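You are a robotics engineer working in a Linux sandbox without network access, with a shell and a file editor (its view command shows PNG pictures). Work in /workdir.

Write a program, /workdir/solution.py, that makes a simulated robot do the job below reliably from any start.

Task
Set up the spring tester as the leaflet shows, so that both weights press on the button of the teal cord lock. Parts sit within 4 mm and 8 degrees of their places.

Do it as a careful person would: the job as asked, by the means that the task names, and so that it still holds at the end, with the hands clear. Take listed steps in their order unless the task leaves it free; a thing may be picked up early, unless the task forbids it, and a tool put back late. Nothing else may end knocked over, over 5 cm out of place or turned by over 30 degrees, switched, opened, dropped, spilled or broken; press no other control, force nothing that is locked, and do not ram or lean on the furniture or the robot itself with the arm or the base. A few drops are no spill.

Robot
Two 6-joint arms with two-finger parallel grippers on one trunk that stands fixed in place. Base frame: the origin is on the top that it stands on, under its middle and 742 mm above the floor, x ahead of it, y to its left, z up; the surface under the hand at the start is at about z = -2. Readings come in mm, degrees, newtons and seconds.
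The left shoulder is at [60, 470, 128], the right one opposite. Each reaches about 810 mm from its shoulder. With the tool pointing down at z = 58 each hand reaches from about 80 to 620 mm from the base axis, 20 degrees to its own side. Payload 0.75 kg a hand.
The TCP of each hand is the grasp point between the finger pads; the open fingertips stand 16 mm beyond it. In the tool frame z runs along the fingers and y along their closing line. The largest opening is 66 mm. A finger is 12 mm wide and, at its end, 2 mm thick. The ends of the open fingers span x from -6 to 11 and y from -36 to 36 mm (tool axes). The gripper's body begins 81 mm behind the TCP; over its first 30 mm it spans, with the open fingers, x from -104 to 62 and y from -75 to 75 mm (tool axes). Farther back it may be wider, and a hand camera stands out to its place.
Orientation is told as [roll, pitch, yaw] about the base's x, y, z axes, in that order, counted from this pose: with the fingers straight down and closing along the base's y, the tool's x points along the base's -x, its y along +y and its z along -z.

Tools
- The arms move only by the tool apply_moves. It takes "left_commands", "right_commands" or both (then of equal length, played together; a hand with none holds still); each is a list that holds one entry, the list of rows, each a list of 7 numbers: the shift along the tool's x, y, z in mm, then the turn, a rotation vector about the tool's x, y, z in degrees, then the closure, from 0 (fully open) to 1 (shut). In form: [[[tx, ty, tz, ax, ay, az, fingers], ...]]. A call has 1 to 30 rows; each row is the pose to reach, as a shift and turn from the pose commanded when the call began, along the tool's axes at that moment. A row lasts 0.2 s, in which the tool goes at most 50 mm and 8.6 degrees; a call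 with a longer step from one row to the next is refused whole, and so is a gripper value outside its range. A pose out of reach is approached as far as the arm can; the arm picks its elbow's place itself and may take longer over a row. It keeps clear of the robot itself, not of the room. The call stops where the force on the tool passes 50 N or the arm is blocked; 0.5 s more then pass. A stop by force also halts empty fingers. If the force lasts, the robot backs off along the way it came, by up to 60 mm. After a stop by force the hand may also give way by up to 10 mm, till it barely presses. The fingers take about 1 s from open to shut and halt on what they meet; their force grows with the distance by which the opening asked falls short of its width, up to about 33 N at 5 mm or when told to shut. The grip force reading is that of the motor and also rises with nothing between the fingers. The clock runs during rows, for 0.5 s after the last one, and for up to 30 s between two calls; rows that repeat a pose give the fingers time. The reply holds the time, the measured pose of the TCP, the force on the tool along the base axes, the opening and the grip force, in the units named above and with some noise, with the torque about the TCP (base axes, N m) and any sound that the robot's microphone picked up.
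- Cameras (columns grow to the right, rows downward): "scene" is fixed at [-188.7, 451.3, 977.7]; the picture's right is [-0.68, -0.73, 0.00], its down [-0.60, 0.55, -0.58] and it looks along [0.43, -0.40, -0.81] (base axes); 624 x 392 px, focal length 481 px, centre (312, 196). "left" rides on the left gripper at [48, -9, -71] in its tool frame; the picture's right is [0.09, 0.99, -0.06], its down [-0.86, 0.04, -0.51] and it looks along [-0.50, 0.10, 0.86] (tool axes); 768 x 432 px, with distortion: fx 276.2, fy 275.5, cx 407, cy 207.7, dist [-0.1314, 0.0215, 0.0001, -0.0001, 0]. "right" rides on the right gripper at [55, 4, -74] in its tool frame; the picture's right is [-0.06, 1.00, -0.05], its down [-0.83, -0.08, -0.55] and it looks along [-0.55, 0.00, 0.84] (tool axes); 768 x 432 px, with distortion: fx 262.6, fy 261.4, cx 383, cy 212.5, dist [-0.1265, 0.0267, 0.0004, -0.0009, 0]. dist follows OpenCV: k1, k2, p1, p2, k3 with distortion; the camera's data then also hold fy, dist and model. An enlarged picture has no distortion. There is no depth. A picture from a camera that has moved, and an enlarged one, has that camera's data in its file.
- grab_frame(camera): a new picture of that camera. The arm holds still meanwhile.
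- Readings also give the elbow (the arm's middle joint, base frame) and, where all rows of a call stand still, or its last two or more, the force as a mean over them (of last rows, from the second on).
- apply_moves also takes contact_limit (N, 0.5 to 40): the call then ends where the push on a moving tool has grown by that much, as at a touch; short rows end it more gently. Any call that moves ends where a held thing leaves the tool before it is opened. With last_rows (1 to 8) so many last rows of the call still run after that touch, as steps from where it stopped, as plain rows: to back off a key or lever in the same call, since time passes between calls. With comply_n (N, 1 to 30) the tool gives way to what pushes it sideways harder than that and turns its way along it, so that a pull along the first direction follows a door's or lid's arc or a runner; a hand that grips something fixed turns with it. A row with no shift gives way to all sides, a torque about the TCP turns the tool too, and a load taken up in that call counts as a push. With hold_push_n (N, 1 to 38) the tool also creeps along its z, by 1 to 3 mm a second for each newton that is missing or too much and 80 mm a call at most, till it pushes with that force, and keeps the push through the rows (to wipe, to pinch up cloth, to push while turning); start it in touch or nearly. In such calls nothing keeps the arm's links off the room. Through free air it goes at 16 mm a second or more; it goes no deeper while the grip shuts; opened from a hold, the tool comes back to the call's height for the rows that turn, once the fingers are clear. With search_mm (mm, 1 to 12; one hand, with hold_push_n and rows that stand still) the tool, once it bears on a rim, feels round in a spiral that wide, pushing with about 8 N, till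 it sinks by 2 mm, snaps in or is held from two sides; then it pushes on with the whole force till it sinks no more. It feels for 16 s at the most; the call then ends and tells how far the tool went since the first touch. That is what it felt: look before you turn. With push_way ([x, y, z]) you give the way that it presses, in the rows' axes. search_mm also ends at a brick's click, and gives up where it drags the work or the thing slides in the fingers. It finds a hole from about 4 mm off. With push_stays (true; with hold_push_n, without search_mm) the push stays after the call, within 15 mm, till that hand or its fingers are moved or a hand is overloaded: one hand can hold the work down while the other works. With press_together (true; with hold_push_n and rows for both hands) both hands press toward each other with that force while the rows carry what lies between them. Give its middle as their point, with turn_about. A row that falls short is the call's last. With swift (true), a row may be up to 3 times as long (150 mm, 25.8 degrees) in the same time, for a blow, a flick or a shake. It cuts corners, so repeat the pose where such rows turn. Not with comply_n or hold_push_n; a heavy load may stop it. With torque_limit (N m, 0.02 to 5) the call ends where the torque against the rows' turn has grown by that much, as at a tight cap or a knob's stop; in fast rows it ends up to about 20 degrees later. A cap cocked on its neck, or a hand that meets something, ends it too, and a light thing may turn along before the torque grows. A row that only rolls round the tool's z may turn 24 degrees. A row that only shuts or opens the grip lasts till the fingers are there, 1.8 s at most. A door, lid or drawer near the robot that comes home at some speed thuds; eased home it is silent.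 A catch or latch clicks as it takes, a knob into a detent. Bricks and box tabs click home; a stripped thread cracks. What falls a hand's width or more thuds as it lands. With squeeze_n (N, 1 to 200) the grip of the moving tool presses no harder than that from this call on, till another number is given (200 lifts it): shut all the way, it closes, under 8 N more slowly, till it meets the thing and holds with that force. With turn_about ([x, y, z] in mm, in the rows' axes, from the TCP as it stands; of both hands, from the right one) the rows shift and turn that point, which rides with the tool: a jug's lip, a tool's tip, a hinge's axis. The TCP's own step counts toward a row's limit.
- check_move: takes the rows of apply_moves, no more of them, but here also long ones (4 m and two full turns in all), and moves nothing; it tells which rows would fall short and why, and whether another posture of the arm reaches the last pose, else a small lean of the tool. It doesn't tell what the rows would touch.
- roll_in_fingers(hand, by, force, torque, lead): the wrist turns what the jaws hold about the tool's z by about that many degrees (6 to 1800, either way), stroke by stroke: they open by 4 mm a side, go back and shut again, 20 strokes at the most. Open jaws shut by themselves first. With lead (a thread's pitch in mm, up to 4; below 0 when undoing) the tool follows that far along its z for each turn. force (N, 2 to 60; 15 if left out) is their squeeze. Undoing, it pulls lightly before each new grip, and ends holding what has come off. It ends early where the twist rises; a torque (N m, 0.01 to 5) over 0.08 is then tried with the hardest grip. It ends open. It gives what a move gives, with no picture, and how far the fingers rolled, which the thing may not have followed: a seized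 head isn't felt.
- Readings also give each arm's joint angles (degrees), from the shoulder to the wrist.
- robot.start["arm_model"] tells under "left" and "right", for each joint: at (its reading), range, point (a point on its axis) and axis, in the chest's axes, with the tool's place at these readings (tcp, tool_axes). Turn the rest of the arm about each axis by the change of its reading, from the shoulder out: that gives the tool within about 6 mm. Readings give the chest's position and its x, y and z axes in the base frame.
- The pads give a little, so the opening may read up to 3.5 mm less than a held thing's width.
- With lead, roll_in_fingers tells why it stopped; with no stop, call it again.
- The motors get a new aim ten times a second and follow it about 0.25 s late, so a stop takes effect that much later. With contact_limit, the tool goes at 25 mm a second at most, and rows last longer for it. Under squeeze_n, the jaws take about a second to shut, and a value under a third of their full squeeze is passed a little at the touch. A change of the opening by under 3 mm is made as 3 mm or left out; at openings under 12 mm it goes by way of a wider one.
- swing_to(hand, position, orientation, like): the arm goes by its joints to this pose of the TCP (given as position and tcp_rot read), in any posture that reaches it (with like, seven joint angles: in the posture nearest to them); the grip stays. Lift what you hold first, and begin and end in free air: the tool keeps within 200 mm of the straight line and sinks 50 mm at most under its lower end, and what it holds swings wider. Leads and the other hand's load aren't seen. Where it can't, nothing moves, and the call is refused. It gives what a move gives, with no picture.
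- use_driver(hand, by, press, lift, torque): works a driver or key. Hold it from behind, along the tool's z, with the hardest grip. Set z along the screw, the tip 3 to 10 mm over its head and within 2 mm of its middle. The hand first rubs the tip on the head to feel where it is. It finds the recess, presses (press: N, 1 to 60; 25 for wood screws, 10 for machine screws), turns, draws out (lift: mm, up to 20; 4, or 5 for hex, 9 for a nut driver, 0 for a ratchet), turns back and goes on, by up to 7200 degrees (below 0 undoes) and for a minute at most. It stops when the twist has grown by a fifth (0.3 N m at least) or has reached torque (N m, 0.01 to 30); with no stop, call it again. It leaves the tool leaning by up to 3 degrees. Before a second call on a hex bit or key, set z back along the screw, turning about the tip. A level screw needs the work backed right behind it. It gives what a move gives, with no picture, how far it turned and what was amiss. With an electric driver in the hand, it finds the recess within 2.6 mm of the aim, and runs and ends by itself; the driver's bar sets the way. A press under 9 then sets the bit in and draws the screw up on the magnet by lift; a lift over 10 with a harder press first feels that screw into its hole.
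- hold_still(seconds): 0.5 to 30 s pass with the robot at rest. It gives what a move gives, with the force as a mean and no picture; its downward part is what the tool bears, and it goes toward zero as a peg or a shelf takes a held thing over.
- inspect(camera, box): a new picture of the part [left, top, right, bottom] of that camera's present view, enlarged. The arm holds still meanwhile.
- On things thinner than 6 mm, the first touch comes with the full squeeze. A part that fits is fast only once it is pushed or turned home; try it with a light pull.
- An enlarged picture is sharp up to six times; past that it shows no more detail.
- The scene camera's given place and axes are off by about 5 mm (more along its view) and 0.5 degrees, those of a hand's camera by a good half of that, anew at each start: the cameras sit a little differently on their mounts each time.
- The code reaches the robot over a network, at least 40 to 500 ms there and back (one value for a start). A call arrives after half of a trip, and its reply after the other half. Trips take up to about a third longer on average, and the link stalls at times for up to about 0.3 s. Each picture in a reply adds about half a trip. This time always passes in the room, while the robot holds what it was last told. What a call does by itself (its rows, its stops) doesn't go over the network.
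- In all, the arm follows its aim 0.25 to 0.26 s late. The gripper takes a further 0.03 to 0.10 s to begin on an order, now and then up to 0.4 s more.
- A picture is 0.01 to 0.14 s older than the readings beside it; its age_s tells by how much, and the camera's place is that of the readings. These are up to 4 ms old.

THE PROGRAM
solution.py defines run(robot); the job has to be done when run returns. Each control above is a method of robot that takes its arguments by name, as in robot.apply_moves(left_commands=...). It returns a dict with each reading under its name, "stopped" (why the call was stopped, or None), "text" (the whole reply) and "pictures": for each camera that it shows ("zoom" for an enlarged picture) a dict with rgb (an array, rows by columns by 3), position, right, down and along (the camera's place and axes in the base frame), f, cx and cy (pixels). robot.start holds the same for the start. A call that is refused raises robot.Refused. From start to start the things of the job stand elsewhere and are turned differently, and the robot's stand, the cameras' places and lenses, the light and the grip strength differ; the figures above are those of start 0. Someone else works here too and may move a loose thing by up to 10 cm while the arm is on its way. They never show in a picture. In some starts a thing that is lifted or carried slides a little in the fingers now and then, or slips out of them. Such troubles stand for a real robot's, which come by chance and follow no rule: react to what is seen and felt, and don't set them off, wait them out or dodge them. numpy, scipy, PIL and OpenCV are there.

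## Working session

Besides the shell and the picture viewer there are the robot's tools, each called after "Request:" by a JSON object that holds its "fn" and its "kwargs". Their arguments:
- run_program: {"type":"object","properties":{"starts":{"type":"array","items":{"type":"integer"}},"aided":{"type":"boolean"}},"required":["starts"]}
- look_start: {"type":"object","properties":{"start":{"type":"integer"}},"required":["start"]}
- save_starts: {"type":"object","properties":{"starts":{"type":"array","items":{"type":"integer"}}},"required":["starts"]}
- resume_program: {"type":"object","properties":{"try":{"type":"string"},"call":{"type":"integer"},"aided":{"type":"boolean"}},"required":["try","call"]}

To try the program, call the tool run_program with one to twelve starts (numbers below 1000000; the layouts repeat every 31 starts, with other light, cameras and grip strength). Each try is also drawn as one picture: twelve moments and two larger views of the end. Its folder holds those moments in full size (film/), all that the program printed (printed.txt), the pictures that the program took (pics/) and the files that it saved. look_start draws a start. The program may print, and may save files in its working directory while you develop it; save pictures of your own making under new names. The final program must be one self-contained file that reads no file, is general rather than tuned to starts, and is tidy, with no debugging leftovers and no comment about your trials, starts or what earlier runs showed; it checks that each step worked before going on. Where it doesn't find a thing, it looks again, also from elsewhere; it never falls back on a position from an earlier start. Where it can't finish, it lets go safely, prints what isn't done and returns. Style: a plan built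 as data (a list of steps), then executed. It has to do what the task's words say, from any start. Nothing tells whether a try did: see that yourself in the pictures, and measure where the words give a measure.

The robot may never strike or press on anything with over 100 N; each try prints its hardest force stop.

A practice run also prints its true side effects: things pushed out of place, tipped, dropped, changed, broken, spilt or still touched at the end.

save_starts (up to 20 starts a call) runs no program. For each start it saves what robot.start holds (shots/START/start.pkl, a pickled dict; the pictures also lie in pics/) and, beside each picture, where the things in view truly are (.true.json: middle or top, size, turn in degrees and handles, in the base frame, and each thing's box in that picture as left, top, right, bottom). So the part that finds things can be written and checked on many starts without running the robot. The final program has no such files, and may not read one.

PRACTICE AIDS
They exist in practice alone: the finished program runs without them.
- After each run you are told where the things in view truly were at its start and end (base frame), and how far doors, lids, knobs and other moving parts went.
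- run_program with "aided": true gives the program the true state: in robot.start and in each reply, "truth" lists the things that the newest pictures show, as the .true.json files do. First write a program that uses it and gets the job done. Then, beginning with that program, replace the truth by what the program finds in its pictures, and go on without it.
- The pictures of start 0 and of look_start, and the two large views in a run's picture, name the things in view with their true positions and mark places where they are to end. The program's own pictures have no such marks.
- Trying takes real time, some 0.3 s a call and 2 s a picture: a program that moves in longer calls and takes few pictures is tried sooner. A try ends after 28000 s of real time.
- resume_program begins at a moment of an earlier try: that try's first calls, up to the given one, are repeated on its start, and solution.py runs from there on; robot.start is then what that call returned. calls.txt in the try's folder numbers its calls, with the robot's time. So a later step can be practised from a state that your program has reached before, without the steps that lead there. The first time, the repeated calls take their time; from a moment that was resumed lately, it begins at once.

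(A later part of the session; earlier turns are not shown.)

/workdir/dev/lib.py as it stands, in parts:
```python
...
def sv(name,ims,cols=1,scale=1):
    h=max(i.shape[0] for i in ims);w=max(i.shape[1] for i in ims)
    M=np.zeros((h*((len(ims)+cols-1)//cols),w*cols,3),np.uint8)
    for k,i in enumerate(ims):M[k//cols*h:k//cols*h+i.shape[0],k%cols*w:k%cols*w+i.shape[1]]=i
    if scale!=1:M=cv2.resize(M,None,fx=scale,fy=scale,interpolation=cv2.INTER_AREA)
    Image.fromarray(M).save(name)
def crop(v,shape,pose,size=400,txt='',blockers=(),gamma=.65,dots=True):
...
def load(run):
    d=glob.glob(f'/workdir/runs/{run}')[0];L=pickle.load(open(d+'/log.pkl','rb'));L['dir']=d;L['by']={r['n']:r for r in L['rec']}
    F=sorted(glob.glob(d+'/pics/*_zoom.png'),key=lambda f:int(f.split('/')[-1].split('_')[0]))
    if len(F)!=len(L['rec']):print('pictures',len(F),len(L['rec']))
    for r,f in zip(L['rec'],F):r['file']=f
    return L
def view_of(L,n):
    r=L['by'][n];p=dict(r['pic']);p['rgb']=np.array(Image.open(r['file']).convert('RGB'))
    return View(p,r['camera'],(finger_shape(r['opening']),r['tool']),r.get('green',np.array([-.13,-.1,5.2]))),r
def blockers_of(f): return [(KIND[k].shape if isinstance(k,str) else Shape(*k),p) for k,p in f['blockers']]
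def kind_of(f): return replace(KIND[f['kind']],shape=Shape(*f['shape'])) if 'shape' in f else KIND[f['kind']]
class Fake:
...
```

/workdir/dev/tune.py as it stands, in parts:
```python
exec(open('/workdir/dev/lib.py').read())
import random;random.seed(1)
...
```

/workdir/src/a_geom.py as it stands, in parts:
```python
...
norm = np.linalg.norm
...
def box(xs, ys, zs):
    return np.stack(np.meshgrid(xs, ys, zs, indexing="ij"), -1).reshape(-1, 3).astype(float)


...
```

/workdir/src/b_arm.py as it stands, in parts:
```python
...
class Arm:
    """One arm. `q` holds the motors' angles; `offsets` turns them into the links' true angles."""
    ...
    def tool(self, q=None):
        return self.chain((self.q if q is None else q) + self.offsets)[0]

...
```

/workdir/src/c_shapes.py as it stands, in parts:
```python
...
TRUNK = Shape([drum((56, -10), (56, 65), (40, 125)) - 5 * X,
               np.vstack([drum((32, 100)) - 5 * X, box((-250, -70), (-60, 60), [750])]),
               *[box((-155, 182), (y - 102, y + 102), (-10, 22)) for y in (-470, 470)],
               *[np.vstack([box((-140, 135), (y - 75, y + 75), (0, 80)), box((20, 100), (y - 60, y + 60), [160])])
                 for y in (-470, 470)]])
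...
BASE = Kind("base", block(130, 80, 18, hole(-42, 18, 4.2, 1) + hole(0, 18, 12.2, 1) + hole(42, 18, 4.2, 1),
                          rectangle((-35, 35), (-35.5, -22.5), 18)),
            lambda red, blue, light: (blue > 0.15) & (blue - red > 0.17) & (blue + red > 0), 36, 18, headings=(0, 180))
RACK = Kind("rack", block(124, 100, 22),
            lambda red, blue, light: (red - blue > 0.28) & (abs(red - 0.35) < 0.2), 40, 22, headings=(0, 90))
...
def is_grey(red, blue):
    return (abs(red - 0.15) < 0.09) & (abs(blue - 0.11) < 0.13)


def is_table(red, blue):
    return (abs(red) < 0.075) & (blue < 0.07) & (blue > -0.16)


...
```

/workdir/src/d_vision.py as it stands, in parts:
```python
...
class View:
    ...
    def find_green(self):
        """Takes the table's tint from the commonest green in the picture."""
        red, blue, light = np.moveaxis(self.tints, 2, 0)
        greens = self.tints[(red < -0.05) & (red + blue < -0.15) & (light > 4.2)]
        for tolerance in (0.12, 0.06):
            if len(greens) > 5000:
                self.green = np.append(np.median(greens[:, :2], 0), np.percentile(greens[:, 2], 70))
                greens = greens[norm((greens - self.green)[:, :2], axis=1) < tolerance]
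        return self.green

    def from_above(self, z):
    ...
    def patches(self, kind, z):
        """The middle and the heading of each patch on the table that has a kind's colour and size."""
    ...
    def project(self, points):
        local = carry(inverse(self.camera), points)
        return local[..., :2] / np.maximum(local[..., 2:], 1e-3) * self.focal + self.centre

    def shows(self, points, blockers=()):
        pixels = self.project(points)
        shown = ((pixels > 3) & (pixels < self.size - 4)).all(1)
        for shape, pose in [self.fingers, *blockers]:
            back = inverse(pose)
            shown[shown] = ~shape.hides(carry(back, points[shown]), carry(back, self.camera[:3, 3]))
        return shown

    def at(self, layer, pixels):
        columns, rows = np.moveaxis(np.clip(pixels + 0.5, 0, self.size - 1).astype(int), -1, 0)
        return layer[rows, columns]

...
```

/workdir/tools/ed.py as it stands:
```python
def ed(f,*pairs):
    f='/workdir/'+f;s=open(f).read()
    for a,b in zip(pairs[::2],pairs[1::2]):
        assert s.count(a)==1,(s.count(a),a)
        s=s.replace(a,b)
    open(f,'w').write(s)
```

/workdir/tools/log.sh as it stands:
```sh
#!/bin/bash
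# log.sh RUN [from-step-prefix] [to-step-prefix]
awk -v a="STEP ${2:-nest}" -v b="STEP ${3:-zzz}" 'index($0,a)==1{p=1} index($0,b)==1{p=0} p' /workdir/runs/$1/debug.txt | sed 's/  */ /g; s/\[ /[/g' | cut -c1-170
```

```bash
cd /workdir && tools/log.sh 016_start13 "find" "nest" | grep -v "examine.* -\?0\.[0-3]" | head -50; tools/log.sh 016_start13 "first post" "bridge" | grep -v "examine [0-9]* post -\?0\.[0-2]\|line\|settle" | head -60
```

```text
STEP find the parts call 83 t 162.9 cpu 21
 go 84 left [320. 423. 330.] [-10. -94. 75. 1. 110. -9.] off [0.6 0. -0.4]
 go 85 right [261. -145. 282.] [57. -67. 53. 5. 111. 30.] off [-0.9 -0.2 0.8]
 examine 94 weight 0.83 at [333.2 -220.6 3.7] z[-0.01 0. 1. ] err [-1.8 -5.6 -1.3]
 go 110 right [325. -94. 269.] [57. -64. 51. -4. 91. 28.] off [1.9 -0.3 -1.2]
 examine 116 push rod 0.79 at [224.7 292.5 40.3] z[0. 0. 1.] err [3.7 -3.5 -0.7]
 go 127 right [112. -51. 282.] [79. -63. 48. 11. 105. 83.] off [0.6 0.2 -2.4]
 go 141 right [324. 40. 261.] [58. -50. 36. 16. 76. 149.] off [1.7 -0.2 1. ]
 go 148 right [399. -263. 269.] [36. -67. 56. -8. 105. 125.] off [-1.4 -1. 1.1]
 go 160 right [320. -423. 330.] [11. -94. 75. 1. 106. 12.] off [1. 0.9 0.1]
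 go 161 left [247. 442. 266.] [2. -111. 102. -9. 101. 91.] off [-0.1 0.2 -0.8]
 go 175 left [369. 431. 266.] [-1. -85. 79. -8. 102. 118.] off [-1. 0. -1.3]
 go 188 left [320. 423. 330.] [-10. -94. 75. 1. 111. -10.] off [-0.3 -0.7 1.7]
 go 190 right [463. -249. 282.] [32. -63. 47. -5. 95. -148.] off [0.5 0.3 0. ]
 examine 193 nest 0.77 at [96.4 -77.9 3.1] z[-0.01 0. 1. ] err [-2.6 -3.9 -0.9]
 go 199 right [164. -255. 282.] [70. -106. 95. -6. 91. -139.] off [0.2 -0.8 -0.3]
 go 210 right [229. -4. 261.] [79. -66. 61. -22. 73. -128.] off [0.2 -1.1 -0.7]
 go 218 right [320. -423. 330.] [11. -94. 75. 0. 107. 12.] off [0.9 1. -0.2]
 go 219 left [431. 269. 266.] [-33. -65. 54. 11. 103. -90.] off [-1. 0.3 -0.4]
 go 226 left [383. 347. 266.] [-23. -87. 82. 5. 88. -23.] off [0.5 0. 1. ]
 go 233 left [206. 169. 266.] [-68. -79. 73. 9. 104. -127.] off [-0.2 0.4 -1.4]
 go 240 left [181. 51. 281.] [-69. -63. 48. -9. 105. -101.] off [1.5 0. -0.4]
 go 247 left [383. 147. 266.] [-48. -63. 51. 9. 97. -47.] off [-0.6 -0.5 1.6]
 go 254 left [320. 423. 330.] [-10. -94. 75. 1. 111. -10.] off [-0.1 -1.2 0.1]
 go 255 right [257. -340. 282.] [38. -96. 87. -4. 106. -22.] off [-0.6 0.6 -0.3]
 go 266 right [326. -237. 269.] [37. -84. 77. 8. 88. -51.] off [0.6 -2.2 -1.2]
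 go 273 right [320. -423. 330.] [11. -94. 75. 0. 107. 12.] off [-0.4 -0.6 1.1]
 go 274 left [356. 269. 266.] [-39. -78. 71. 11. 100. -98.] off [0.3 -0.3 -1.3]
 go 280 left [474. 356. 281.] [-12. -68. 56. -6. 98. -133.] off [0.7 -0.1 -1.1]
 examine 283 post 0.71 at [237. 187.1 37.1] z[-0. -0. 1.] err [3. -3.9 -0.9]
 go 287 left [324. 356. 281.] [-18. -97. 88. -5. 93. -139.] off [0.7 0.9 -0.7]
 go 295 left [320. 423. 330.] [-10. -94. 75. 1. 111. -9.] off [-0.2 0. 0.1]
 go 296 right [400. -94. 269.] [50. -51. 32. -3. 98. 20.] off [0.1 -1.1 0.3]
 go 303 right [262. -251. 282.] [44. -85. 76. 7. 104. 46.] off [1.4 1. -0.5]
 go 313 right [112. -151. 282.] [76. -84. 75. 10. 99. 78.] off [0.5 -0. -0.8]
 go 321 right [400. -394. 269.] [11. -87. 80. 4. 85. -18.] off [0.2 -1.1 0.6]
 LEAFLETS [array([411., 63., -5., 0., 0., 12.]), array([435., -585., -5., 0., 0., -20.])]
STEP first post into the base call 466 t 733.7 cpu 158
 SEEK post
 go 467 left [320. 423. 330.] [-10. -94. 75. 1. 111. -10.] off [-0.3 -0.1 -0.5]
 go 469 right [261. -145. 282.] [57. -67. 53. 5. 111. 29.] off [0.4 -0. -0. ]
 examine 472 rack 0.53 at [247.1 -455.6 -3.5] z[0.06 0.03 1. ] err [-24.9 -615.6 -10.5]
 examine 473 rack 0.02 at [247.1 152.7 1.2] z[-0.01 0. 1. ] err [-24.9 -7.3 -5.8]
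 go 481 right [325. -94. 269.] [57. -64. 51. -4. 91. 28.] off [1.1 -0.4 -0.8]
 examine 488 post 0.38 at [264.4 29.3 39.5] z[0.94 0.34 -0.02] err [30.4 -161.7 1.5]
 go 489 right [112. -51. 282.] [79. -63. 48. 11. 105. 83.] off [-0.6 0.5 -1.3]
 examine 497 post 0.39 at [269.1 387.2 -5.3] z[0.42 0.91 -0.05] err [-10.9 179.2 -43.3]
 go 500 right [324. 40. 261.] [58. -50. 36. 16. 76. 150.] off [0.1 1.2 -1.1]
 examine 504 post 0.35 at [328.4 35.3 31.3] z[0.01 0.04 1. ] err [48.4 -172.7 -6.7]
 go 509 right [399. -263. 269.] [36. -67. 55. -8. 105. 125.] off [0.3 0.6 0.1]
 go 518 right [320. -423. 330.] [11. -94. 75. 0. 107. 12.] off [-1.5 -0.4 -0.4]
 go 520 left [247. 442. 266.] [2. -111. 102. -9. 101. 91.] off [-0.5 -0.3 -0.3]
 go 532 left [369. 431. 266.] [-1. -85. 79. -8. 102. 118.] off [-1.1 -0.1 0.2]
 examine 539 post 0.32 at [271.6 76.5 25.3] z[0.94 0.35 0.02] err [37.6 -114.5 -12.7]
 go 543 left [320. 423. 330.] [-10. -94. 75. 1. 111. -10.] off [0.5 -0.7 1.5]
 go 545 right [463. -249. 282.] [32. -63. 47. -5. 95. -148.] off [1.5 -0.3 0.8]
 go 553 right [164. -255. 282.] [70. -106. 95. -6. 91. -139.] off [-0.3 -0.4 -1.6]
 go 563 right [229. -4. 261.] [79. -66. 60. -22. 74. -128.] off [0.3 0.9 0.3]
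 go 572 right [320. -423. 330.] [11. -94. 75. 0. 107. 12.] off [-0.6 0.4 0.3]
 go 573 left [431. 269. 266.] [-33. -65. 54. 11. 103. -90.] off [-0.3 0.6 1.1]
 go 580 left [383. 347. 266.] [-23. -87. 82. 5. 88. -23.] off [0.1 -0.8 0.8]
 go 587 left [206. 169. 266.] [-68. -79. 73. 9. 104. -127.] off [1.2 -0.5 -1.2]
 go 594 left [181. 51. 281.] [-69. -62. 47. -9. 105. -101.] off [1. -1.8 -0.3]
 go 603 left [383. 147. 266.] [-48. -63. 51. 8. 97. -46.] off [0.6 0.4 -0.4]
 go 610 left [320. 423. 330.] [-10. -94. 75. 1. 111. -10.] off [0.4 -1.1 -0. ]
 go 611 right [257. -340. 282.] [38. -96. 87. -4. 106. -22.] off [-0.1 -0.6 -0. ]
 examine 615 post 0.41 at [290. -459. 23.3] z[0.07 0.05 1. ] err [56. -650. -14.7]
 examine 617 post 0.38 at [237.9 -405.5 46.7] z[0.05 0.04 1. ] err [3.9 -596.5 8.7]
 go 623 right [326. -237. 269.] [38. -84. 77. 8. 88. -50.] off [0.8 -0.6 0.3]
 go 631 right [320. -423. 330.] [11. -94. 75. 0. 106. 12.] off [0.7 -0.8 -0.1]
 TROUBLE 631 the left arm has no clear way
 SEEK post
 go 632 left [158. 147. 266.] [-78. -84. 79. 11. 96. -77.] off [0.3 0.4 -1.3]
 examine 636 rack 0.86 at [275. 155.2 6. ] z[-0. 0. 1.] err [3. -4.8 -1. ]
 examine 639 post 0.59 at [283.9 203.2 37.8] z[-0. -0. 1.] err [3.9 -4.8 -0.2]
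 examine 640 post 0.59 at [236.7 186.1 38.2] z[-0. 0. 1.] err [2.7 -4.9 0.2]
 plan post left 0.5 lean 8.0 [-53. -74. 107. 9. 55. -62.] None 0.9 s
 plan post left 0.5 lean 8.0 [-61. -77. 111. 9. 53. -55.] None 0.9 s
 go 646 left [238. 186. 104.] [-61. -81. 107. 8. 62. -54.] off [-0.4 -0.2 0.2]
 sight 648 post True 0.67 [-0.53 0.58 -0.28 -0.02 -0.01 -0. ] at [236.2 186.7 37.9] z[-0. 0. 1.] err [2.2 -4.3 -0.1]
 sight 649 rack True 0.87 [-0.78 0.38 0.42 0.21 0.19 0.12] at [274.2 155.6 6.4] z[-0. -0. 1.] err [2.2 -4.4 -0.6]
 plan post left 0.3 lean 8.0 [-52. -75. 108. 8. 53. -46.] None 0.7 s
 plan post left 0.3 lean 8.0 [-61. -77. 111. 9. 53. -55.] None 0.7 s
 grip 655 4 0.75 [-0.26 0.29 0.33 -0.03 -0.02 0.01] 12.7 at [235.3 187.6 81.1] z[-0. 0. 1.] err [2.3 -4.4 0.1]
 go 656 left [329. 33. 81.] [-59. -49. 65. 3. 69. -19.] off [0.6 0.3 0.1]
 sight 658 base True 0.71 [0.09 -0.16 -0.27 0.43 0.01 0.03] at [288.8 19.3 4.2] z[0. 0. 1.] err [0.8 -4.7 -0.8]
 grip 659 4 0.74 [-0.01 0.02 0.03 -0.07 0.03 0.01] 12.7 at [328.9 34. 57.8] z[0. 0.01 1. ] err [0.9 -5. -0.2]
 sight 663 base True 0.7 [-0.08 0.27 -0.19 0.03 -0.01 -0.03] at [288.7 19.5 4. ] z[0. 0. 1.] err [0.7 -4.5 -1. ]
 grip 664 4 0.7 [0.01 -0.01 -0.02 0.03 0. -0. ] 12.7 at [327.9 35.1 47.2] z[0. -0. 1.] err [0.9 -4.9 0.2]
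 sight 675 base True 0.74 [0.02 -0.35 -0.15 -0.01 -0.01 0.09] at [288.8 19.2 3.8] z[0. 0. 1.] err [0.8 -4.8 -1.2]
 sight 676 post True 0.71 [-0.42 0.12 0.84 -0.15 -0.26 0. ] at [327.9 33.5 33.6] z[-0. 0. 1.] err [0.9 -5.5 -0.4]
STEP second post into the base call 676 t 1004.5 cpu 214
 plan post left 0.4 lean 8.0 [-50. -76. 110. 3. 51. -11.] None 0.8 s
 go 677 left [285. 202. 104.] [-51. -80. 105. 3. 60. -11.] off [-1.2 -0.4 0.9]
 sight 679 post True 0.65 [-0.55 0.89 0.27 -0.08 -0.1 -0. ] at [283.4 204.1 38.1] z[-0. 0. 1.] err [3.4 -3.9 0.1]
 sight 680 rack True 0.89 [-0.02 0.33 0.13 -0.05 0.08 -0.2 ] at [274.2 155.9 6.5] z[0. 0. 1.] err [3.2 -4.1 -0.5]
 plan post left 0.2 lean 8.0 [-50. -76. 110. 3. 51. -11.] None 0.8 s
```

```bash
cd /workdir && grep "examine [0-9]* rack" runs/016_start13/debug.txt | sed 's/  */ /g' | cut -c1-80 | head -30; cat > /tmp/a.py <<'EOF'
exec(open('/workdir/dev/lib.py').read())
L=load('016_start13')
ws=[r['n'] for r in L['rec'] if r['wide'] and 83<r['n']<260]
ims=[]
for n in [ws[k] for k in (0,1,3,10,12,14)]:
    v,r=view_of(L,n);red,blue,light=np.moveaxis(v.tints-v.green,2,0)
    im=v.image.astype('u1').copy();m=RACK.colour(red,blue,light)
    im[m&((np.indices(m.shape).sum(0)%4)==0)]=(255,0,255);ims.append(im)
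    p=v.project(np.array([[272,160,18.]]));print(n,r['side'],v.green,v.at(v.tints,p)-v.green,[(a.round(),round(b)) for a,b in v.patches(RACK,r['table']+19)])
sv('v/a.png',ims,3,.55)
EOF
python3 /tmp/a.py
```

```text
 examine 88 rack 0.49 at [ 254.6 -465.3 -7.1] z[0.03 0.05 1. ] err [ -17.4 -625.
 examine 89 rack 0.02 at [249.2 151.2 2.7] z[-0.01 0.01 1. ] err [-22.8 -8.8 -4.
 examine 472 rack 0.53 at [ 247.1 -455.6 -3.5] z[0.06 0.03 1. ] err [ -24.9 -615
 examine 473 rack 0.02 at [247.1 152.7 1.2] z[-0.01 0. 1. ] err [-24.9 -7.3 -5.8
 examine 636 rack 0.86 at [275. 155.2 6. ] z[-0. 0. 1.] err [ 3. -4.8 -1. ]
87 right [-0.13 -0.18  5.44] [[ 0.16  0.03 -1.2 ]] [(array([ 266., -429.,    0.]), 135), (array([235., 156.,   0.]), 98)]
112 right [-0.13 -0.18  5.45] [[ 0.33 -0.37 -0.08]] [(array([269., 166.,   0.]), 110)]
143 right [-0.13 -0.18  5.43] [[ 0.32 -0.3  -0.07]] [(array([276., 156.,   0.]), 110)]
221 left [-0.18 -0.18  5.12] [[-0.01 -0.01 -0.17]] [(array([651., 476.,   0.]), 97)]
235 left [-0.18 -0.18  5.14] [[ 0.4  -0.32  0.02]] [(array([274., 156.,   0.]), 110)]
249 left [-0.19 -0.18  5.07] [[ 0.02  0.02 -0.05]] []
```

View /workdir/v/a.png

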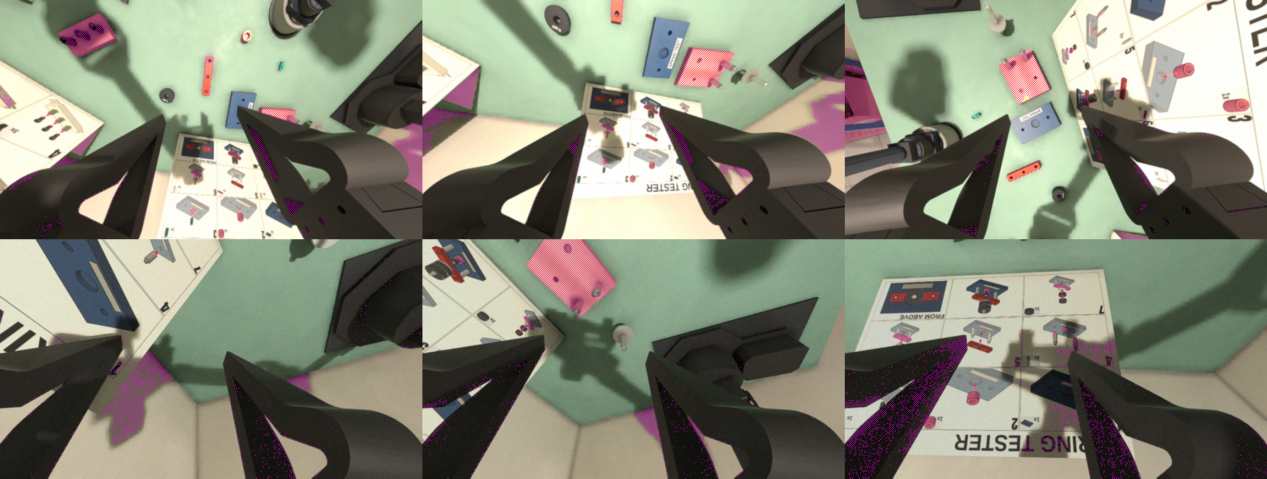

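```bash
cd /workdir && cat > tools/scores.py <<'EOF'
import glob,re,sys,numpy as np,collections
T=collections.defaultdict(list);F=collections.defaultdict(list);S=collections.defaultdict(list)
for pat in sys.argv[1:]:
 for f in sorted(glob.glob(f'/workdir/runs/{pat}*/debug.txt')):
  for l in open(f):
    m=re.match(r'\s*examine (\d+) ([a-z ]+) (\S+) at \[(.*?)\] z\[(.*?)\]( err \[(.*?)\])?',l)
    if m:
        e=np.linalg.norm([float(x) for x in m[7].split()]) if m[7] else 99
        (T if e<16 else F)[m[2]].append((float(m[3]),f.split('/')[-2][1:].replace('start',''),m[1]))
    m=re.match(r'\s*sight (\d+) ([a-z ]+) True (\S+)',l)
    if m:S[m[2]].append((float(m[3]),f.split('/')[-2][1:].replace('start',''),m[1]))
for k in T:
    print(k,'true',len(T[k]),np.percentile([x[0] for x in T[k]],(5,15,30,50,90)).round(2),'false',len(F[k]),*['%s@%s:%s'%x for x in sorted(F[k])[::-1][:4]])
    if S[k]:print('    sight',len(S[k]),np.percentile([x[0] for x in S[k]],(5,15,50)).round(2),*['%s@%s:%s'%x for x in sorted(S[k])[:4]])
EOF
python3 tools/scores.py 013 014 016
```

```text
base true 345 [0.71 0.73 0.76 0.79 0.84] false 60 0.84@16_8:53 0.82@16_17:12 0.82@13_2:37 0.81@16_10:25
    sight 373 [0.66 0.7  0.76] 0.42@13_2:626 0.44@13_3:555 0.51@14_7:358 0.53@13_3:560
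rack true 22 [0.71 0.78 0.8  0.83 0.86] false 16 0.53@16_13:472 0.49@16_13:88 0.48@14_7:98 0.43@16_17:88
    sight 43 [0.68 0.83 0.88] 0.5@16_17:146 0.57@14_6:310 0.67@16_15:292 0.73@16_10:279
bridge true 46 [0.45 0.61 0.73 0.76 0.82] false 31 0.47@14_0:165 0.43@16_13:729 0.41@16_18:246 0.4@16_15:120
    sight 43 [0.7  0.72 0.76] 0.69@16_12:223 0.7@13_3:299 0.7@13_3:330 0.7@14_6:244
weight true 44 [0.5  0.68 0.74 0.76 0.83] false 170 0.43@14_6:161 0.37@16_18:276 0.35@16_13:114 0.34@16_13:113
    sight 82 [0.51 0.57 0.68] 0.35@16_14:426 0.48@14_5:471 0.48@16_8:534 0.5@16_10:440
push rod true 24 [0.05 0.52 0.75 0.78 0.82] false 129 0.53@16_17:98 0.44@14_7:126 0.41@14_6:134 0.4@14_0:173
    sight 111 [0.58 0.64 0.73] 0.46@14_0:575 0.49@16_18:622 0.52@14_5:504 0.56@14_1:549
nest true 25 [0.71 0.72 0.73 0.75 0.78] false 23 0.49@16_8:166 0.44@16_13:152 0.4@16_12:173 0.38@16_13:151
    sight 42 [0.68 0.7  0.74] 0.65@13_3:143 0.65@16_10:197 0.68@16_12:214 0.7@13_3:119
post true 56 [0.53 0.6  0.64 0.71 0.81] false 448 0.51@14_6:120 0.43@14_0:232 0.42@14_6:96 0.41@16_13:615
    sight 83 [0.65 0.67 0.73] 0.38@16_16:401 0.59@16_4:259 0.62@16_4:294 0.64@13_3:296
cord lock true 28 [0.4  0.47 0.5  0.56 0.7 ] false 0
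    sight 77 [0.56 0.6  0.71] 0.53@16_16:186 0.54@14_7:220 0.55@13_3:171 0.55@16_8:242
```

```bash
cd /workdir && cat > /tmp/a.py <<'EOF'
exec(open('/workdir/dev/lib.py').read())
ims=[];ims2=[]
for run,n in (('016_start14',426),('016_start8',534),('016_start10',440),('016_start16',401),('016_start17',98)):
    L=load(run);v,r=view_of(L,n);f=max(r['fits'],key=lambda f:f['score']);k=kind_of(f)
    ims.append(crop(v,k.shape,f['pose'],300,f'{run[9:]}:{n} {f["score"]:.2f}',blockers_of(f)))
    ims2.append(crop(v,k.shape,f['pose'],300,'',dots=False))
sv('v/a.png',ims+ims2,5)
EOF
python3 /tmp/a.py; tools/log.sh 016_start18 "measure" "find" | head -44 | cut -c1-120
```

```text
STEP measure the arms against the base call 4 t 9.1 cpu 0
 go 5 right [177. -102. 274.] [76. -78. 69. -7. 91. 45.] off [0. 1.2 0.6]
 go 8 right [227. -23. 274.] [66. -56. 39. 8. 101. -52.] off [-0.3 -0.4 0. ]
 go 11 right [302. -123. 274.] [51. -68. 56. 10. 97. -68.] off [0.1 1.2 0.3]
 go 14 right [165. -42. 288.] [81. -61. 44. -10. 106. -102.] off [-0.8 -1. 1.3]
 go 17 right [312. -48. 288.] [61. -53. 31. -5. 103. -150.] off [0.2 0.7 -0.4]
 go 20 right [87. -48. 288.] [90. -68. 54. -9. 99. -121.] off [1.2 0.2 -0.5]
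 go 23 right [377. 3. 267.] [61. -51. 37. -15. 79. -149.] off [0.8 -1.1 0. ]
 go 27 right [333. -340. 288.] [31. -86. 76. -9. 105. -61.] off [-0.5 0.3 0.6]
 go 30 right [320. -423. 330.] [10. -94. 75. 0. 109. 10.] off [-0. -0.4 -1.1]
 go 31 left [328. 350. 288.] [-28. -85. 75. 6. 108. 34.] off [0. 0.2 -0.1]
 examine 34 base 0.06 at [301. 66.6 5.7] z[0.09 0.05 0.99] err [8. 26.6 -2.3]
 go 35 left [253. 248. 288.] [-53. -85. 76. 6. 108. 39.] off [0.5 0.7 -0.4]
 examine 38 base 0.75 at [274.1 40.1 9.6] z[0.04 0.01 1. ] err [-18.9 0.1 1.6]
 go 39 left [239. 107. 235.] [-64. -77. 76. 1. 82. -4.] off [-2.4 0.5 -0.8]
 examine 42 base 0.74 at [286.1 46.7 10.5] z[0.03 -0.01 1. ] err [-6.9 6.7 2.5]
 examine 43 base 0.26 at [508.7 -58.1 -7.8] z[0.09 0.16 0.98] err [215.7 -98.1 -15.8]
 go 44 left [347. 40. 185.] [-53. -37. 23. -10. 111. 124.] off [0.3 1.1 1.7]
 examine 48 base 0.82 at [299.6 42.6 14.5] z[0.01 0.01 1. ] err [6.6 2.6 6.5]
 go 50 left [280. 11. 159.] [-68. -41. 37. 6. 102. -125.] off [-0.9 0.5 -0.9]
 examine 53 base 0.8 at [301.8 43.8 15.5] z[-0. 0. 1.] err [8.8 3.8 7.5]
 go 56 left [288. 47. 164.] [-64. -60. 67. 4. 77. 146.] off [0.4 0.2 -1.1]
 examine 59 base 0.8 at [299.9 43. 15.2] z[-0.01 0. 1. ] err [6.9 3. 7.2]
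 go 61 left [303. 129. 138.] [-45. -78. 101. -29. 50. 62.] off [-0.1 -0.2 -0.1]
 examine 64 base 0.73 at [301.2 42. 12.3] z[-0.01 0.01 1. ] err [8.2 2. 4.3]
 go 65 left [228. 89. 135.] [-76. -78. 101. 27. 50. -59.] off [1.8 -1.1 1.3]
 examine 68 base 0.73 at [300.8 42.9 9.2] z[-0. -0.01 1. ] err [7.8 2.9 1.2]
 go 69 left [311. 32. 162.] [-60. -38. 29. -1. 109. 2.] off [0.5 -1.3 -0.5]
 examine 73 base 0.84 at [301.3 42.1 10.3] z[0. -0.01 1. ] err [8.3 2.1 2.3]
 go 74 left [323. 74. 157.] [-53. -58. 64. -10. 81. 71.] off [-0.1 0.3 -0.8]
 examine 77 base 0.81 at [301.5 42.4 9.4] z[-0.01 -0.01 1. ] err [8.5 2.4 1.4]
 examine 78 base 0.35 at [514.7 -5.5 -2.7] z[-0. -0.07 1. ] err [221.7 -45.5 -10.7]
 go 79 left [320. 423. 330.] [-10. -94. 75. -1. 110. -7.] off [0.2 1.1 0.1]
 go 80 right [274. -21. 238.] [65. -57. 47. -1. 90. 5.] off [-0.4 -0.9 -0.5]
 go 83 right [258. -48. 158.] [66. -74. 92. -5. 42. 9.] off [1. 0.7 -0.3]
 go 87 right [278. 38. 157.] [69. -42. 39. -6. 86. -141.] off [-0.8 -0.9 -0.2]
 go 92 right [293. 20. 157.] [63. -46. 46. 5. 82. 153.] off [-0.2 -0.3 -0.2]
 go 97 right [323. 20. 156.] [59. -38. 30. 9. 92. -60.] off [-0.3 1.9 -1.4]
 go 100 right [271. 34. 156.] [71. -40. 34. -9. 92. 70.] off [-0.7 -0.1 0.2]
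 examine 104 base 0.77 at [288. 40.6 -1.8] z[0.03 -0.02 1. ] err [-5. 0.6 -9.8]
 go 106 right [341. -25. 133.] [47. -50. 62. 32. 70. -83.] off [-1.1 1.3 1. ]
 examine 109 base 0.69 at [286.1 43.1 13.4] z[0.01 -0.02 1. ] err [-6.9 3.1 5.4]
 go 110 right [302. -37. 134.] [53. -65. 84. 26. 47. -51.] off [0.6 0.8 -0.7]
 examine 113 base 0.72 at [291.3 37.2 6.6] z[-0. -0.01 1. ] err [-1.7 -2.8 -1.4]
```

View /workdir/v/a.png

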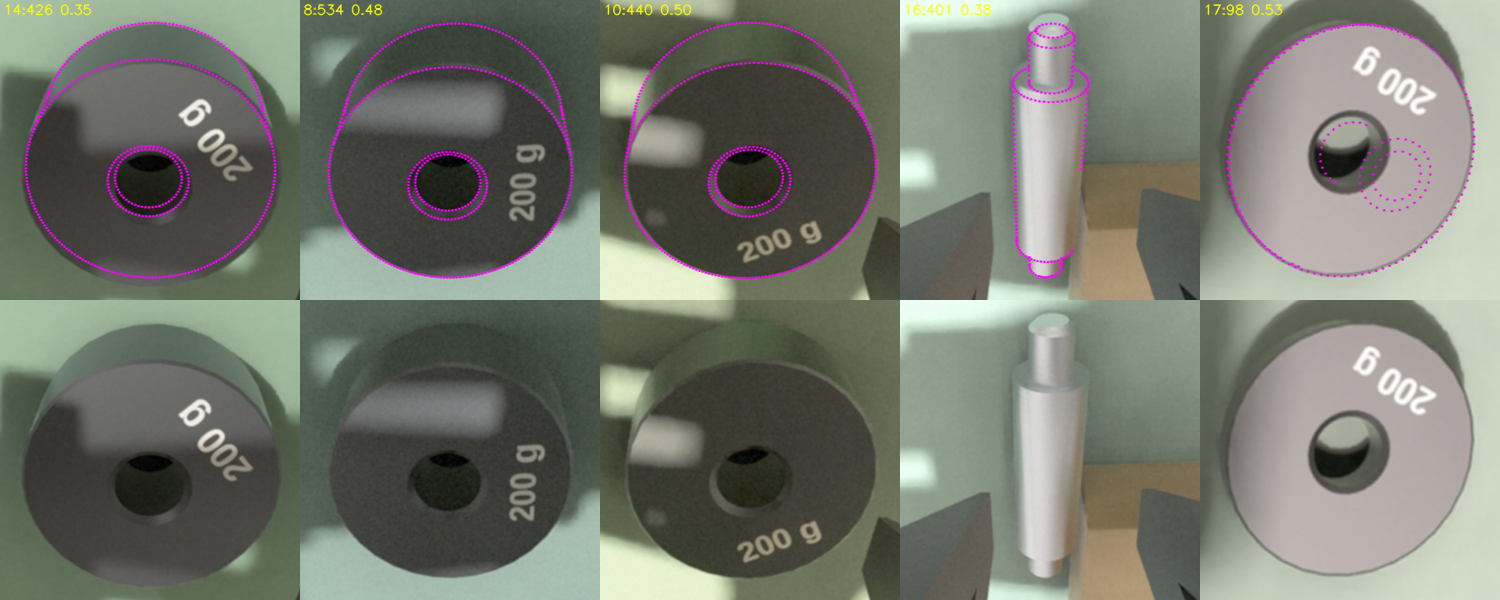

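```bash
cd /workdir && cat > /tmp/a.py <<'EOF'
exec(open('/workdir/dev/lib.py').read())
L=load('016_start18')
ws=[r['n'] for r in L['rec'] if r['wide'] and r['n']<110 and r['side']=='right']
ims=[]
for n in [ws[k] for k in (0,1,4,8,10,13)]:
    v,r=view_of(L,n);red,blue,light=np.moveaxis(v.tints-v.green,2,0)
    im=v.image.astype('u1').copy();m=BASE.colour(red,blue,light)
    im[m&((np.indices(m.shape).sum(0)%4)==0)]=(255,0,255);ims.append(im)
    p=v.project(np.array([[293+15,40+25,17.],[293-25,40-15,17.]]));print(n,r['side'],v.green,(v.at(v.tints,p)-v.green).ravel(),v.at(v.image,p).ravel().round())
sv('v/a.png',ims,3,.55)
EOF
python3 /tmp/a.py
```

```text
7 right [-0.15 -0.15  5.2 ] [ 0.02  0.46 -0.6  -0.01  0.49 -0.62] [ 81.  93. 130.  77.  92. 131.]
10 right [-0.15 -0.15  5.2 ] [ 0.02  0.35 -1.26  0.04  0.43 -0.41] [ 39.  46.  57. 101. 114. 154.]
19 right [-0.15 -0.15  5.2 ] [ 0.09  0.39 -0.36  0.12  0.34 -0.24] [113. 121. 155. 133. 137. 167.]
82 right [-0.15 -0.15  5.2 ] [ 0.01  0.47 -0.58  0.01  0.44 -0.52] [ 82.  95. 134.  87. 101. 138.]
89 right [-0.15 -0.15  5.2 ] [ 0.    0.37 -1.48  0.12  0.35 -0.49] [ 30.  35.  46. 102. 105. 131.]
103 right [-0.06 -0.11  4.41] [-0.01  0.3  -0.46 -0.1   0.43  0.3 ] [ 43.  46.  56.  90. 105. 147.]
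```

View /workdir/v/a.png

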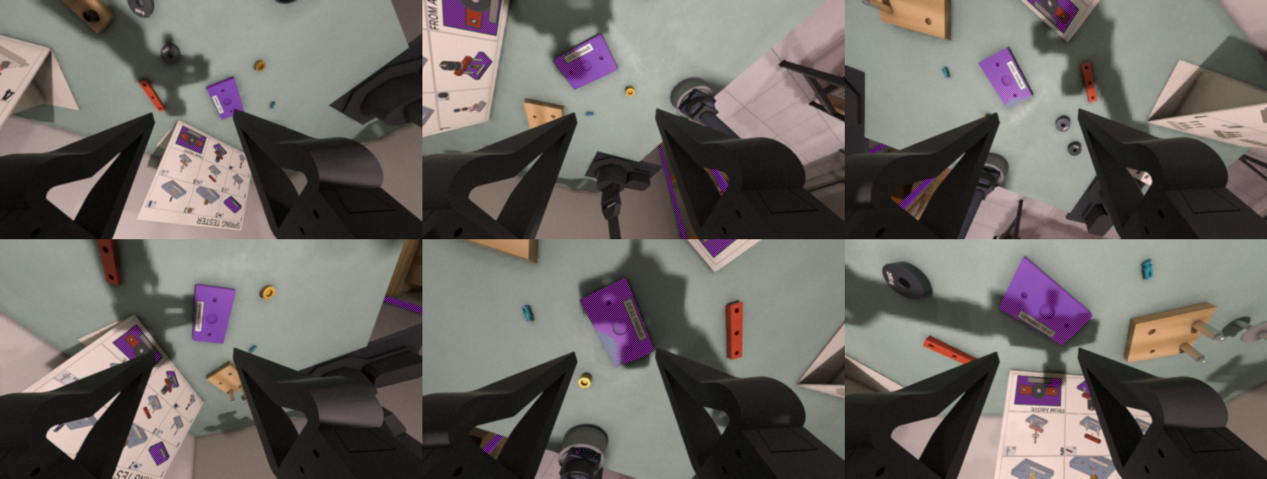

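```bash
cd /workdir && cat > /tmp/e.py <<'EOF'
exec(open('/workdir/tools/ed.py').read())
ed('src/d_vision.py','''        """Takes the table's tint from the commonest green in the picture."""
        red, blue, light = np.moveaxis(self.tints, 2, 0)
        greens = self.tints[(red < -0.05) & (red + blue < -0.15) & (light > 4.2)]
        for tolerance in (0.12, 0.06):
            if len(greens) > 5000:
                self.green = np.append(np.median(greens[:, :2], 0), np.percentile(greens[:, 2], 70))
                greens = greens[norm((greens - self.green)[:, :2], axis=1) < tolerance]
        return self.green
''','''        """Takes the table's tint from the commonest colour in front of the robot."""
        places = box(range(40, 400, 4), range(-350, 350, 4), [0])
        tints = self.at(self.tints, self.project(places[self.shows(places, [(TRUNK, np.eye(4))])]))
        for tolerance in (0.12, 0.06, 0):
            if len(tints) > 1500:
                lit = tints[tints[:, 2] >= np.percentile(tints[:, 2], 40)]
                self.green = np.median(lit, 0)
                tints = tints[norm((tints - self.green)[:, :2], axis=1) < tolerance]
        return self.green
''')
EOF
python3 /tmp/e.py; cat > /tmp/a.py <<'EOF'
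exec(open('/workdir/dev/lib.py').read())
for d in sorted(glob.glob('runs/01[46]*')):
    L=load(d[5:]);out=d[5:]
    for side in('left','right'):
        G=[];O=[]
        for r in [r for r in L['rec'] if r['wide'] and r['side']==side][:16]:
            v,_=view_of(L,r['n']);v.green=np.full(3,np.nan);G.append(v.find_green());O.append(r['green'])
        G=np.array(G);out+=f' | {np.nanmedian(G,0)} old {np.median(O,0)} dev {np.nanmax(abs(G-np.nanmedian(G,0)),0)} nan {np.isnan(G[:,0]).sum()}'
    print(' '.join(out.split()))
EOF
python3 /tmp/a.py; ls shots | wc -l
```

```text
014_start0 | [-0.18 -0.1 5.26] old [-0.18 -0.1 5.25] dev [0.01 0.01 0.07] nan 0 | [-0.17 -0.16 5.19] old [-0.16 -0.16 5.19] dev [0.01 0. 0.09] nan 0
014_start1 | [-0.13 -0.22 5.26] old [-0.13 -0.23 5.22] dev [0. 0.01 0.08] nan 0 | [-0.17 -0.21 5.22] old [-0.17 -0.22 5.2 ] dev [0.01 0.01 0.08] nan 0
014_start4 | [-0.12 -0.1 5.36] old [-0.12 -0.11 5.35] dev [0.01 0.01 0.14] nan 0 | [-0.1 -0.12 5.48] old [-0.09 -0.12 5.49] dev [0.01 0.01 0.07] nan 1
014_start5 | [-0.17 -0.16 5.42] old [-0.16 -0.17 5.42] dev [0.01 0.01 0.06] nan 0 | [-0.2 -0.15 5.46] old [-0.2 -0.16 5.45] dev [0.01 0.01 0.09] nan 0
014_start6 | [-0.14 -0.15 5.14] old [-0.14 -0.15 5.11] dev [0.01 0.01 0.12] nan 1 | [-0.19 -0.14 5.13] old [-0.19 -0.14 5.12] dev [0.01 0. 0.06] nan 1
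014_start7 | [-0.27 -0.13 5.18] old [-0.27 -0.14 5.16] dev [0.01 0. 0.1 ] nan 0 | [-0.21 -0.17 5.13] old [-0.21 -0.18 5.11] dev [0.01 0.01 0.07] nan 0
016_start10 | [-0.1 -0.29 5.24] old [-0.1 -0.29 5.22] dev [0. 0. 0.06] nan 0 | [-0.14 -0.25 5.26] old [-0.14 -0.25 5.24] dev [0.01 0.01 0.1 ] nan 0
016_start12 | [-0.18 -0.22 5.23] old [-0.18 -0.23 5.22] dev [0. 0. 0.11] nan 0 | [-0.17 -0.22 5.26] old [-0.17 -0.23 5.26] dev [0.01 0.01 0.09] nan 0
016_start13 | [-0.18 -0.17 5.34] old [-0.18 -0.17 5.27] dev [0.01 0.01 0.16] nan 4 | [-0.12 -0.18 5.54] old [-0.13 -0.18 5.52] dev [0.09 0.09 0.09] nan 0
016_start14 | [-0.2 -0.23 5.22] old [-0.21 -0.23 5.19] dev [0.01 0.01 0.12] nan 0 | [-0.19 -0.24 5.21] old [-0.19 -0.24 5.21] dev [0.24 0.11 0.15] nan 0
016_start15 | [-0.25 -0.11 5.33] old [-0.26 -0.12 5.31] dev [0.01 0.01 0.21] nan 0 | [-0.23 -0.15 5.3 ] old [-0.23 -0.15 5.31] dev [0.01 0.01 0.13] nan 0
016_start16 | [-0.08 -0.04 5.56] old [-0.15 -0.11 5.52] dev [0.08 0.07 0.19] nan 0 | [-0.13 -0.12 5.28] old [-0.13 -0.13 5.31] dev [0.01 0.01 0.15] nan 0
016_start17 | [-0.09 -0.12 5.27] old [-0.09 -0.13 5.23] dev [0. 0. 0.11] nan 0 | [-0.08 -0.14 5.27] old [-0.09 -0.15 5.24] dev [0.01 0. 0.06] nan 0
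016_start18 | [-0.05 -0.06 5.07] old [-0.06 -0.12 4.32] dev [0. 0. 0.11] nan 0 | [-0.03 -0.06 5.17] old [-0.15 -0.15 5.2 ] dev [0.01 0. 0.1 ] nan 0
016_start19 | [-0.11 -0.03 5.44] old [-0.12 -0.04 5.36] dev [0.01 0. 0.07] nan 0 | [-0.1 -0.04 5.43] old [-0.1 -0.06 5.26] dev [0.01 0. 0.12] nan 1
016_start4 | [-0.12 -0.1 5.35] old [-0.12 -0.11 5.32] dev [0.01 0.01 0.09] nan 0 | [-0.1 -0.12 5.48] old [-0.09 -0.12 5.5 ] dev [0.08 0.08 0.09] nan 0
016_start8 | [-0.18 -0.12 4.98] old [-0.18 -0.12 4.97] dev [0. 0. 0.05] nan 0 | [-0.2 -0.11 5.19] old [-0.2 -0.12 5.19] dev [0.01 0. 0.12] nan 0
016_start9 | [-0.15 -0.14 5.11] old [-0.16 -0.14 5.09] dev [0.01 0. 0.11] nan 0 | [-0.1 -0.17 5.1 ] old [-0.1 -0.17 5.07] dev [0.01 0.01 0.15] nan 0
26
```

```bash
cd /workdir && cat > /tmp/a.py <<'EOF'
exec(open('/workdir/dev/lib.py').read())
L=load('016_start16')
ws=[r['n'] for r in L['rec'] if r['wide'] and r['side']=='left']
ims=[];ims2=[]
for n in [ws[k] for k in (0,8,10)]:
    v,r=view_of(L,n);red,blue,light=np.moveaxis(v.tints-v.green,2,0)
    im=v.image.astype('u1').copy();ims.append(im.copy());m=is_table(red,blue)
    im[m]=(0,160,0);im[is_grey(red,blue)]=(255,0,255);im[(v.image[...,1]>250)&((np.indices(m.shape).sum(0)%6)==0)]=0;ims2.append(im)
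    print(n,v.green)
sv('v/a.png',ims+ims2,3,.55)
EOF
python3 /tmp/a.py
```

```text
52 [-0.15 -0.12  5.48]
86 [-0.15 -0.11  5.52]
121 [-0.15 -0.12  5.49]
```

View /workdir/v/a.png

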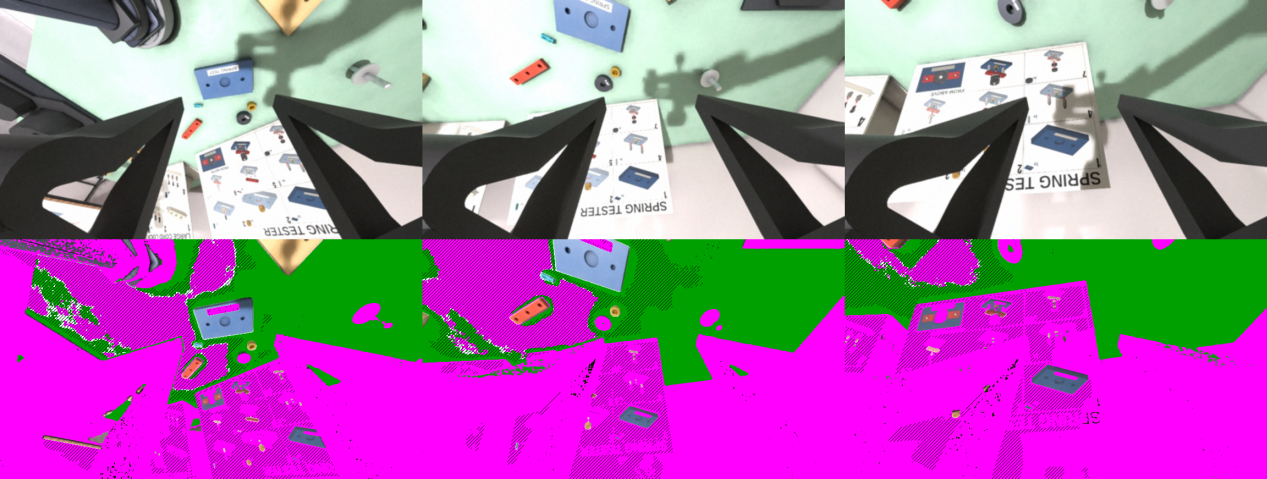

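```bash
cd /workdir && cat > tools/slips.py <<'EOF'
exec(open('/workdir/dev/lib.py').read())
import re
for pat in sys.argv[1:]:
 for d in sorted(glob.glob(f'/workdir/runs/{pat}*')):
    t=open(d+'/debug.txt').read()
    for m in re.finditer(r'!! (\d+) stopped in row (\d+).*left the tool',t):
        L=pickle.load(open(d+'/log.pkl','rb'));n=int(m[1]);step=re.findall('STEP (.*) call',t[:m.start()])[-1]
        prev=[x for x in L['mot'] if x['n']<n][-1];nx=[x for x in L['mot'] if x['n']>n]
        if not nx:continue
        a=Arm(Fake(L['start']),prev['side'])
        print(d.split('/')[-1],step,'row',m[2],'from',a.tool(prev['q1'])[:3,3].round(),'to',a.tool(nx[0]['q0'])[:3,3].round())
EOF
python3 tools/slips.py 013 014 016
```

```text
013_start2 nest into the base's pocket row 6 from [382.  78.  18.] to [382.  79.  46.]
014_start1 bridge onto the posts row 5 from [362. 145.  45.] to [365. 144. 106.]
014_start4 first post into the base row 19 from [362. 167. 102.] to [151. -20.  80.]
016_start12 nest into the base's pocket row 15 from [  58. -213.   46.] to [216.  18. 146.]
016_start16 first post into the base row 16 from [ 60. 274. 102.] to [209. 106.  84.]
```

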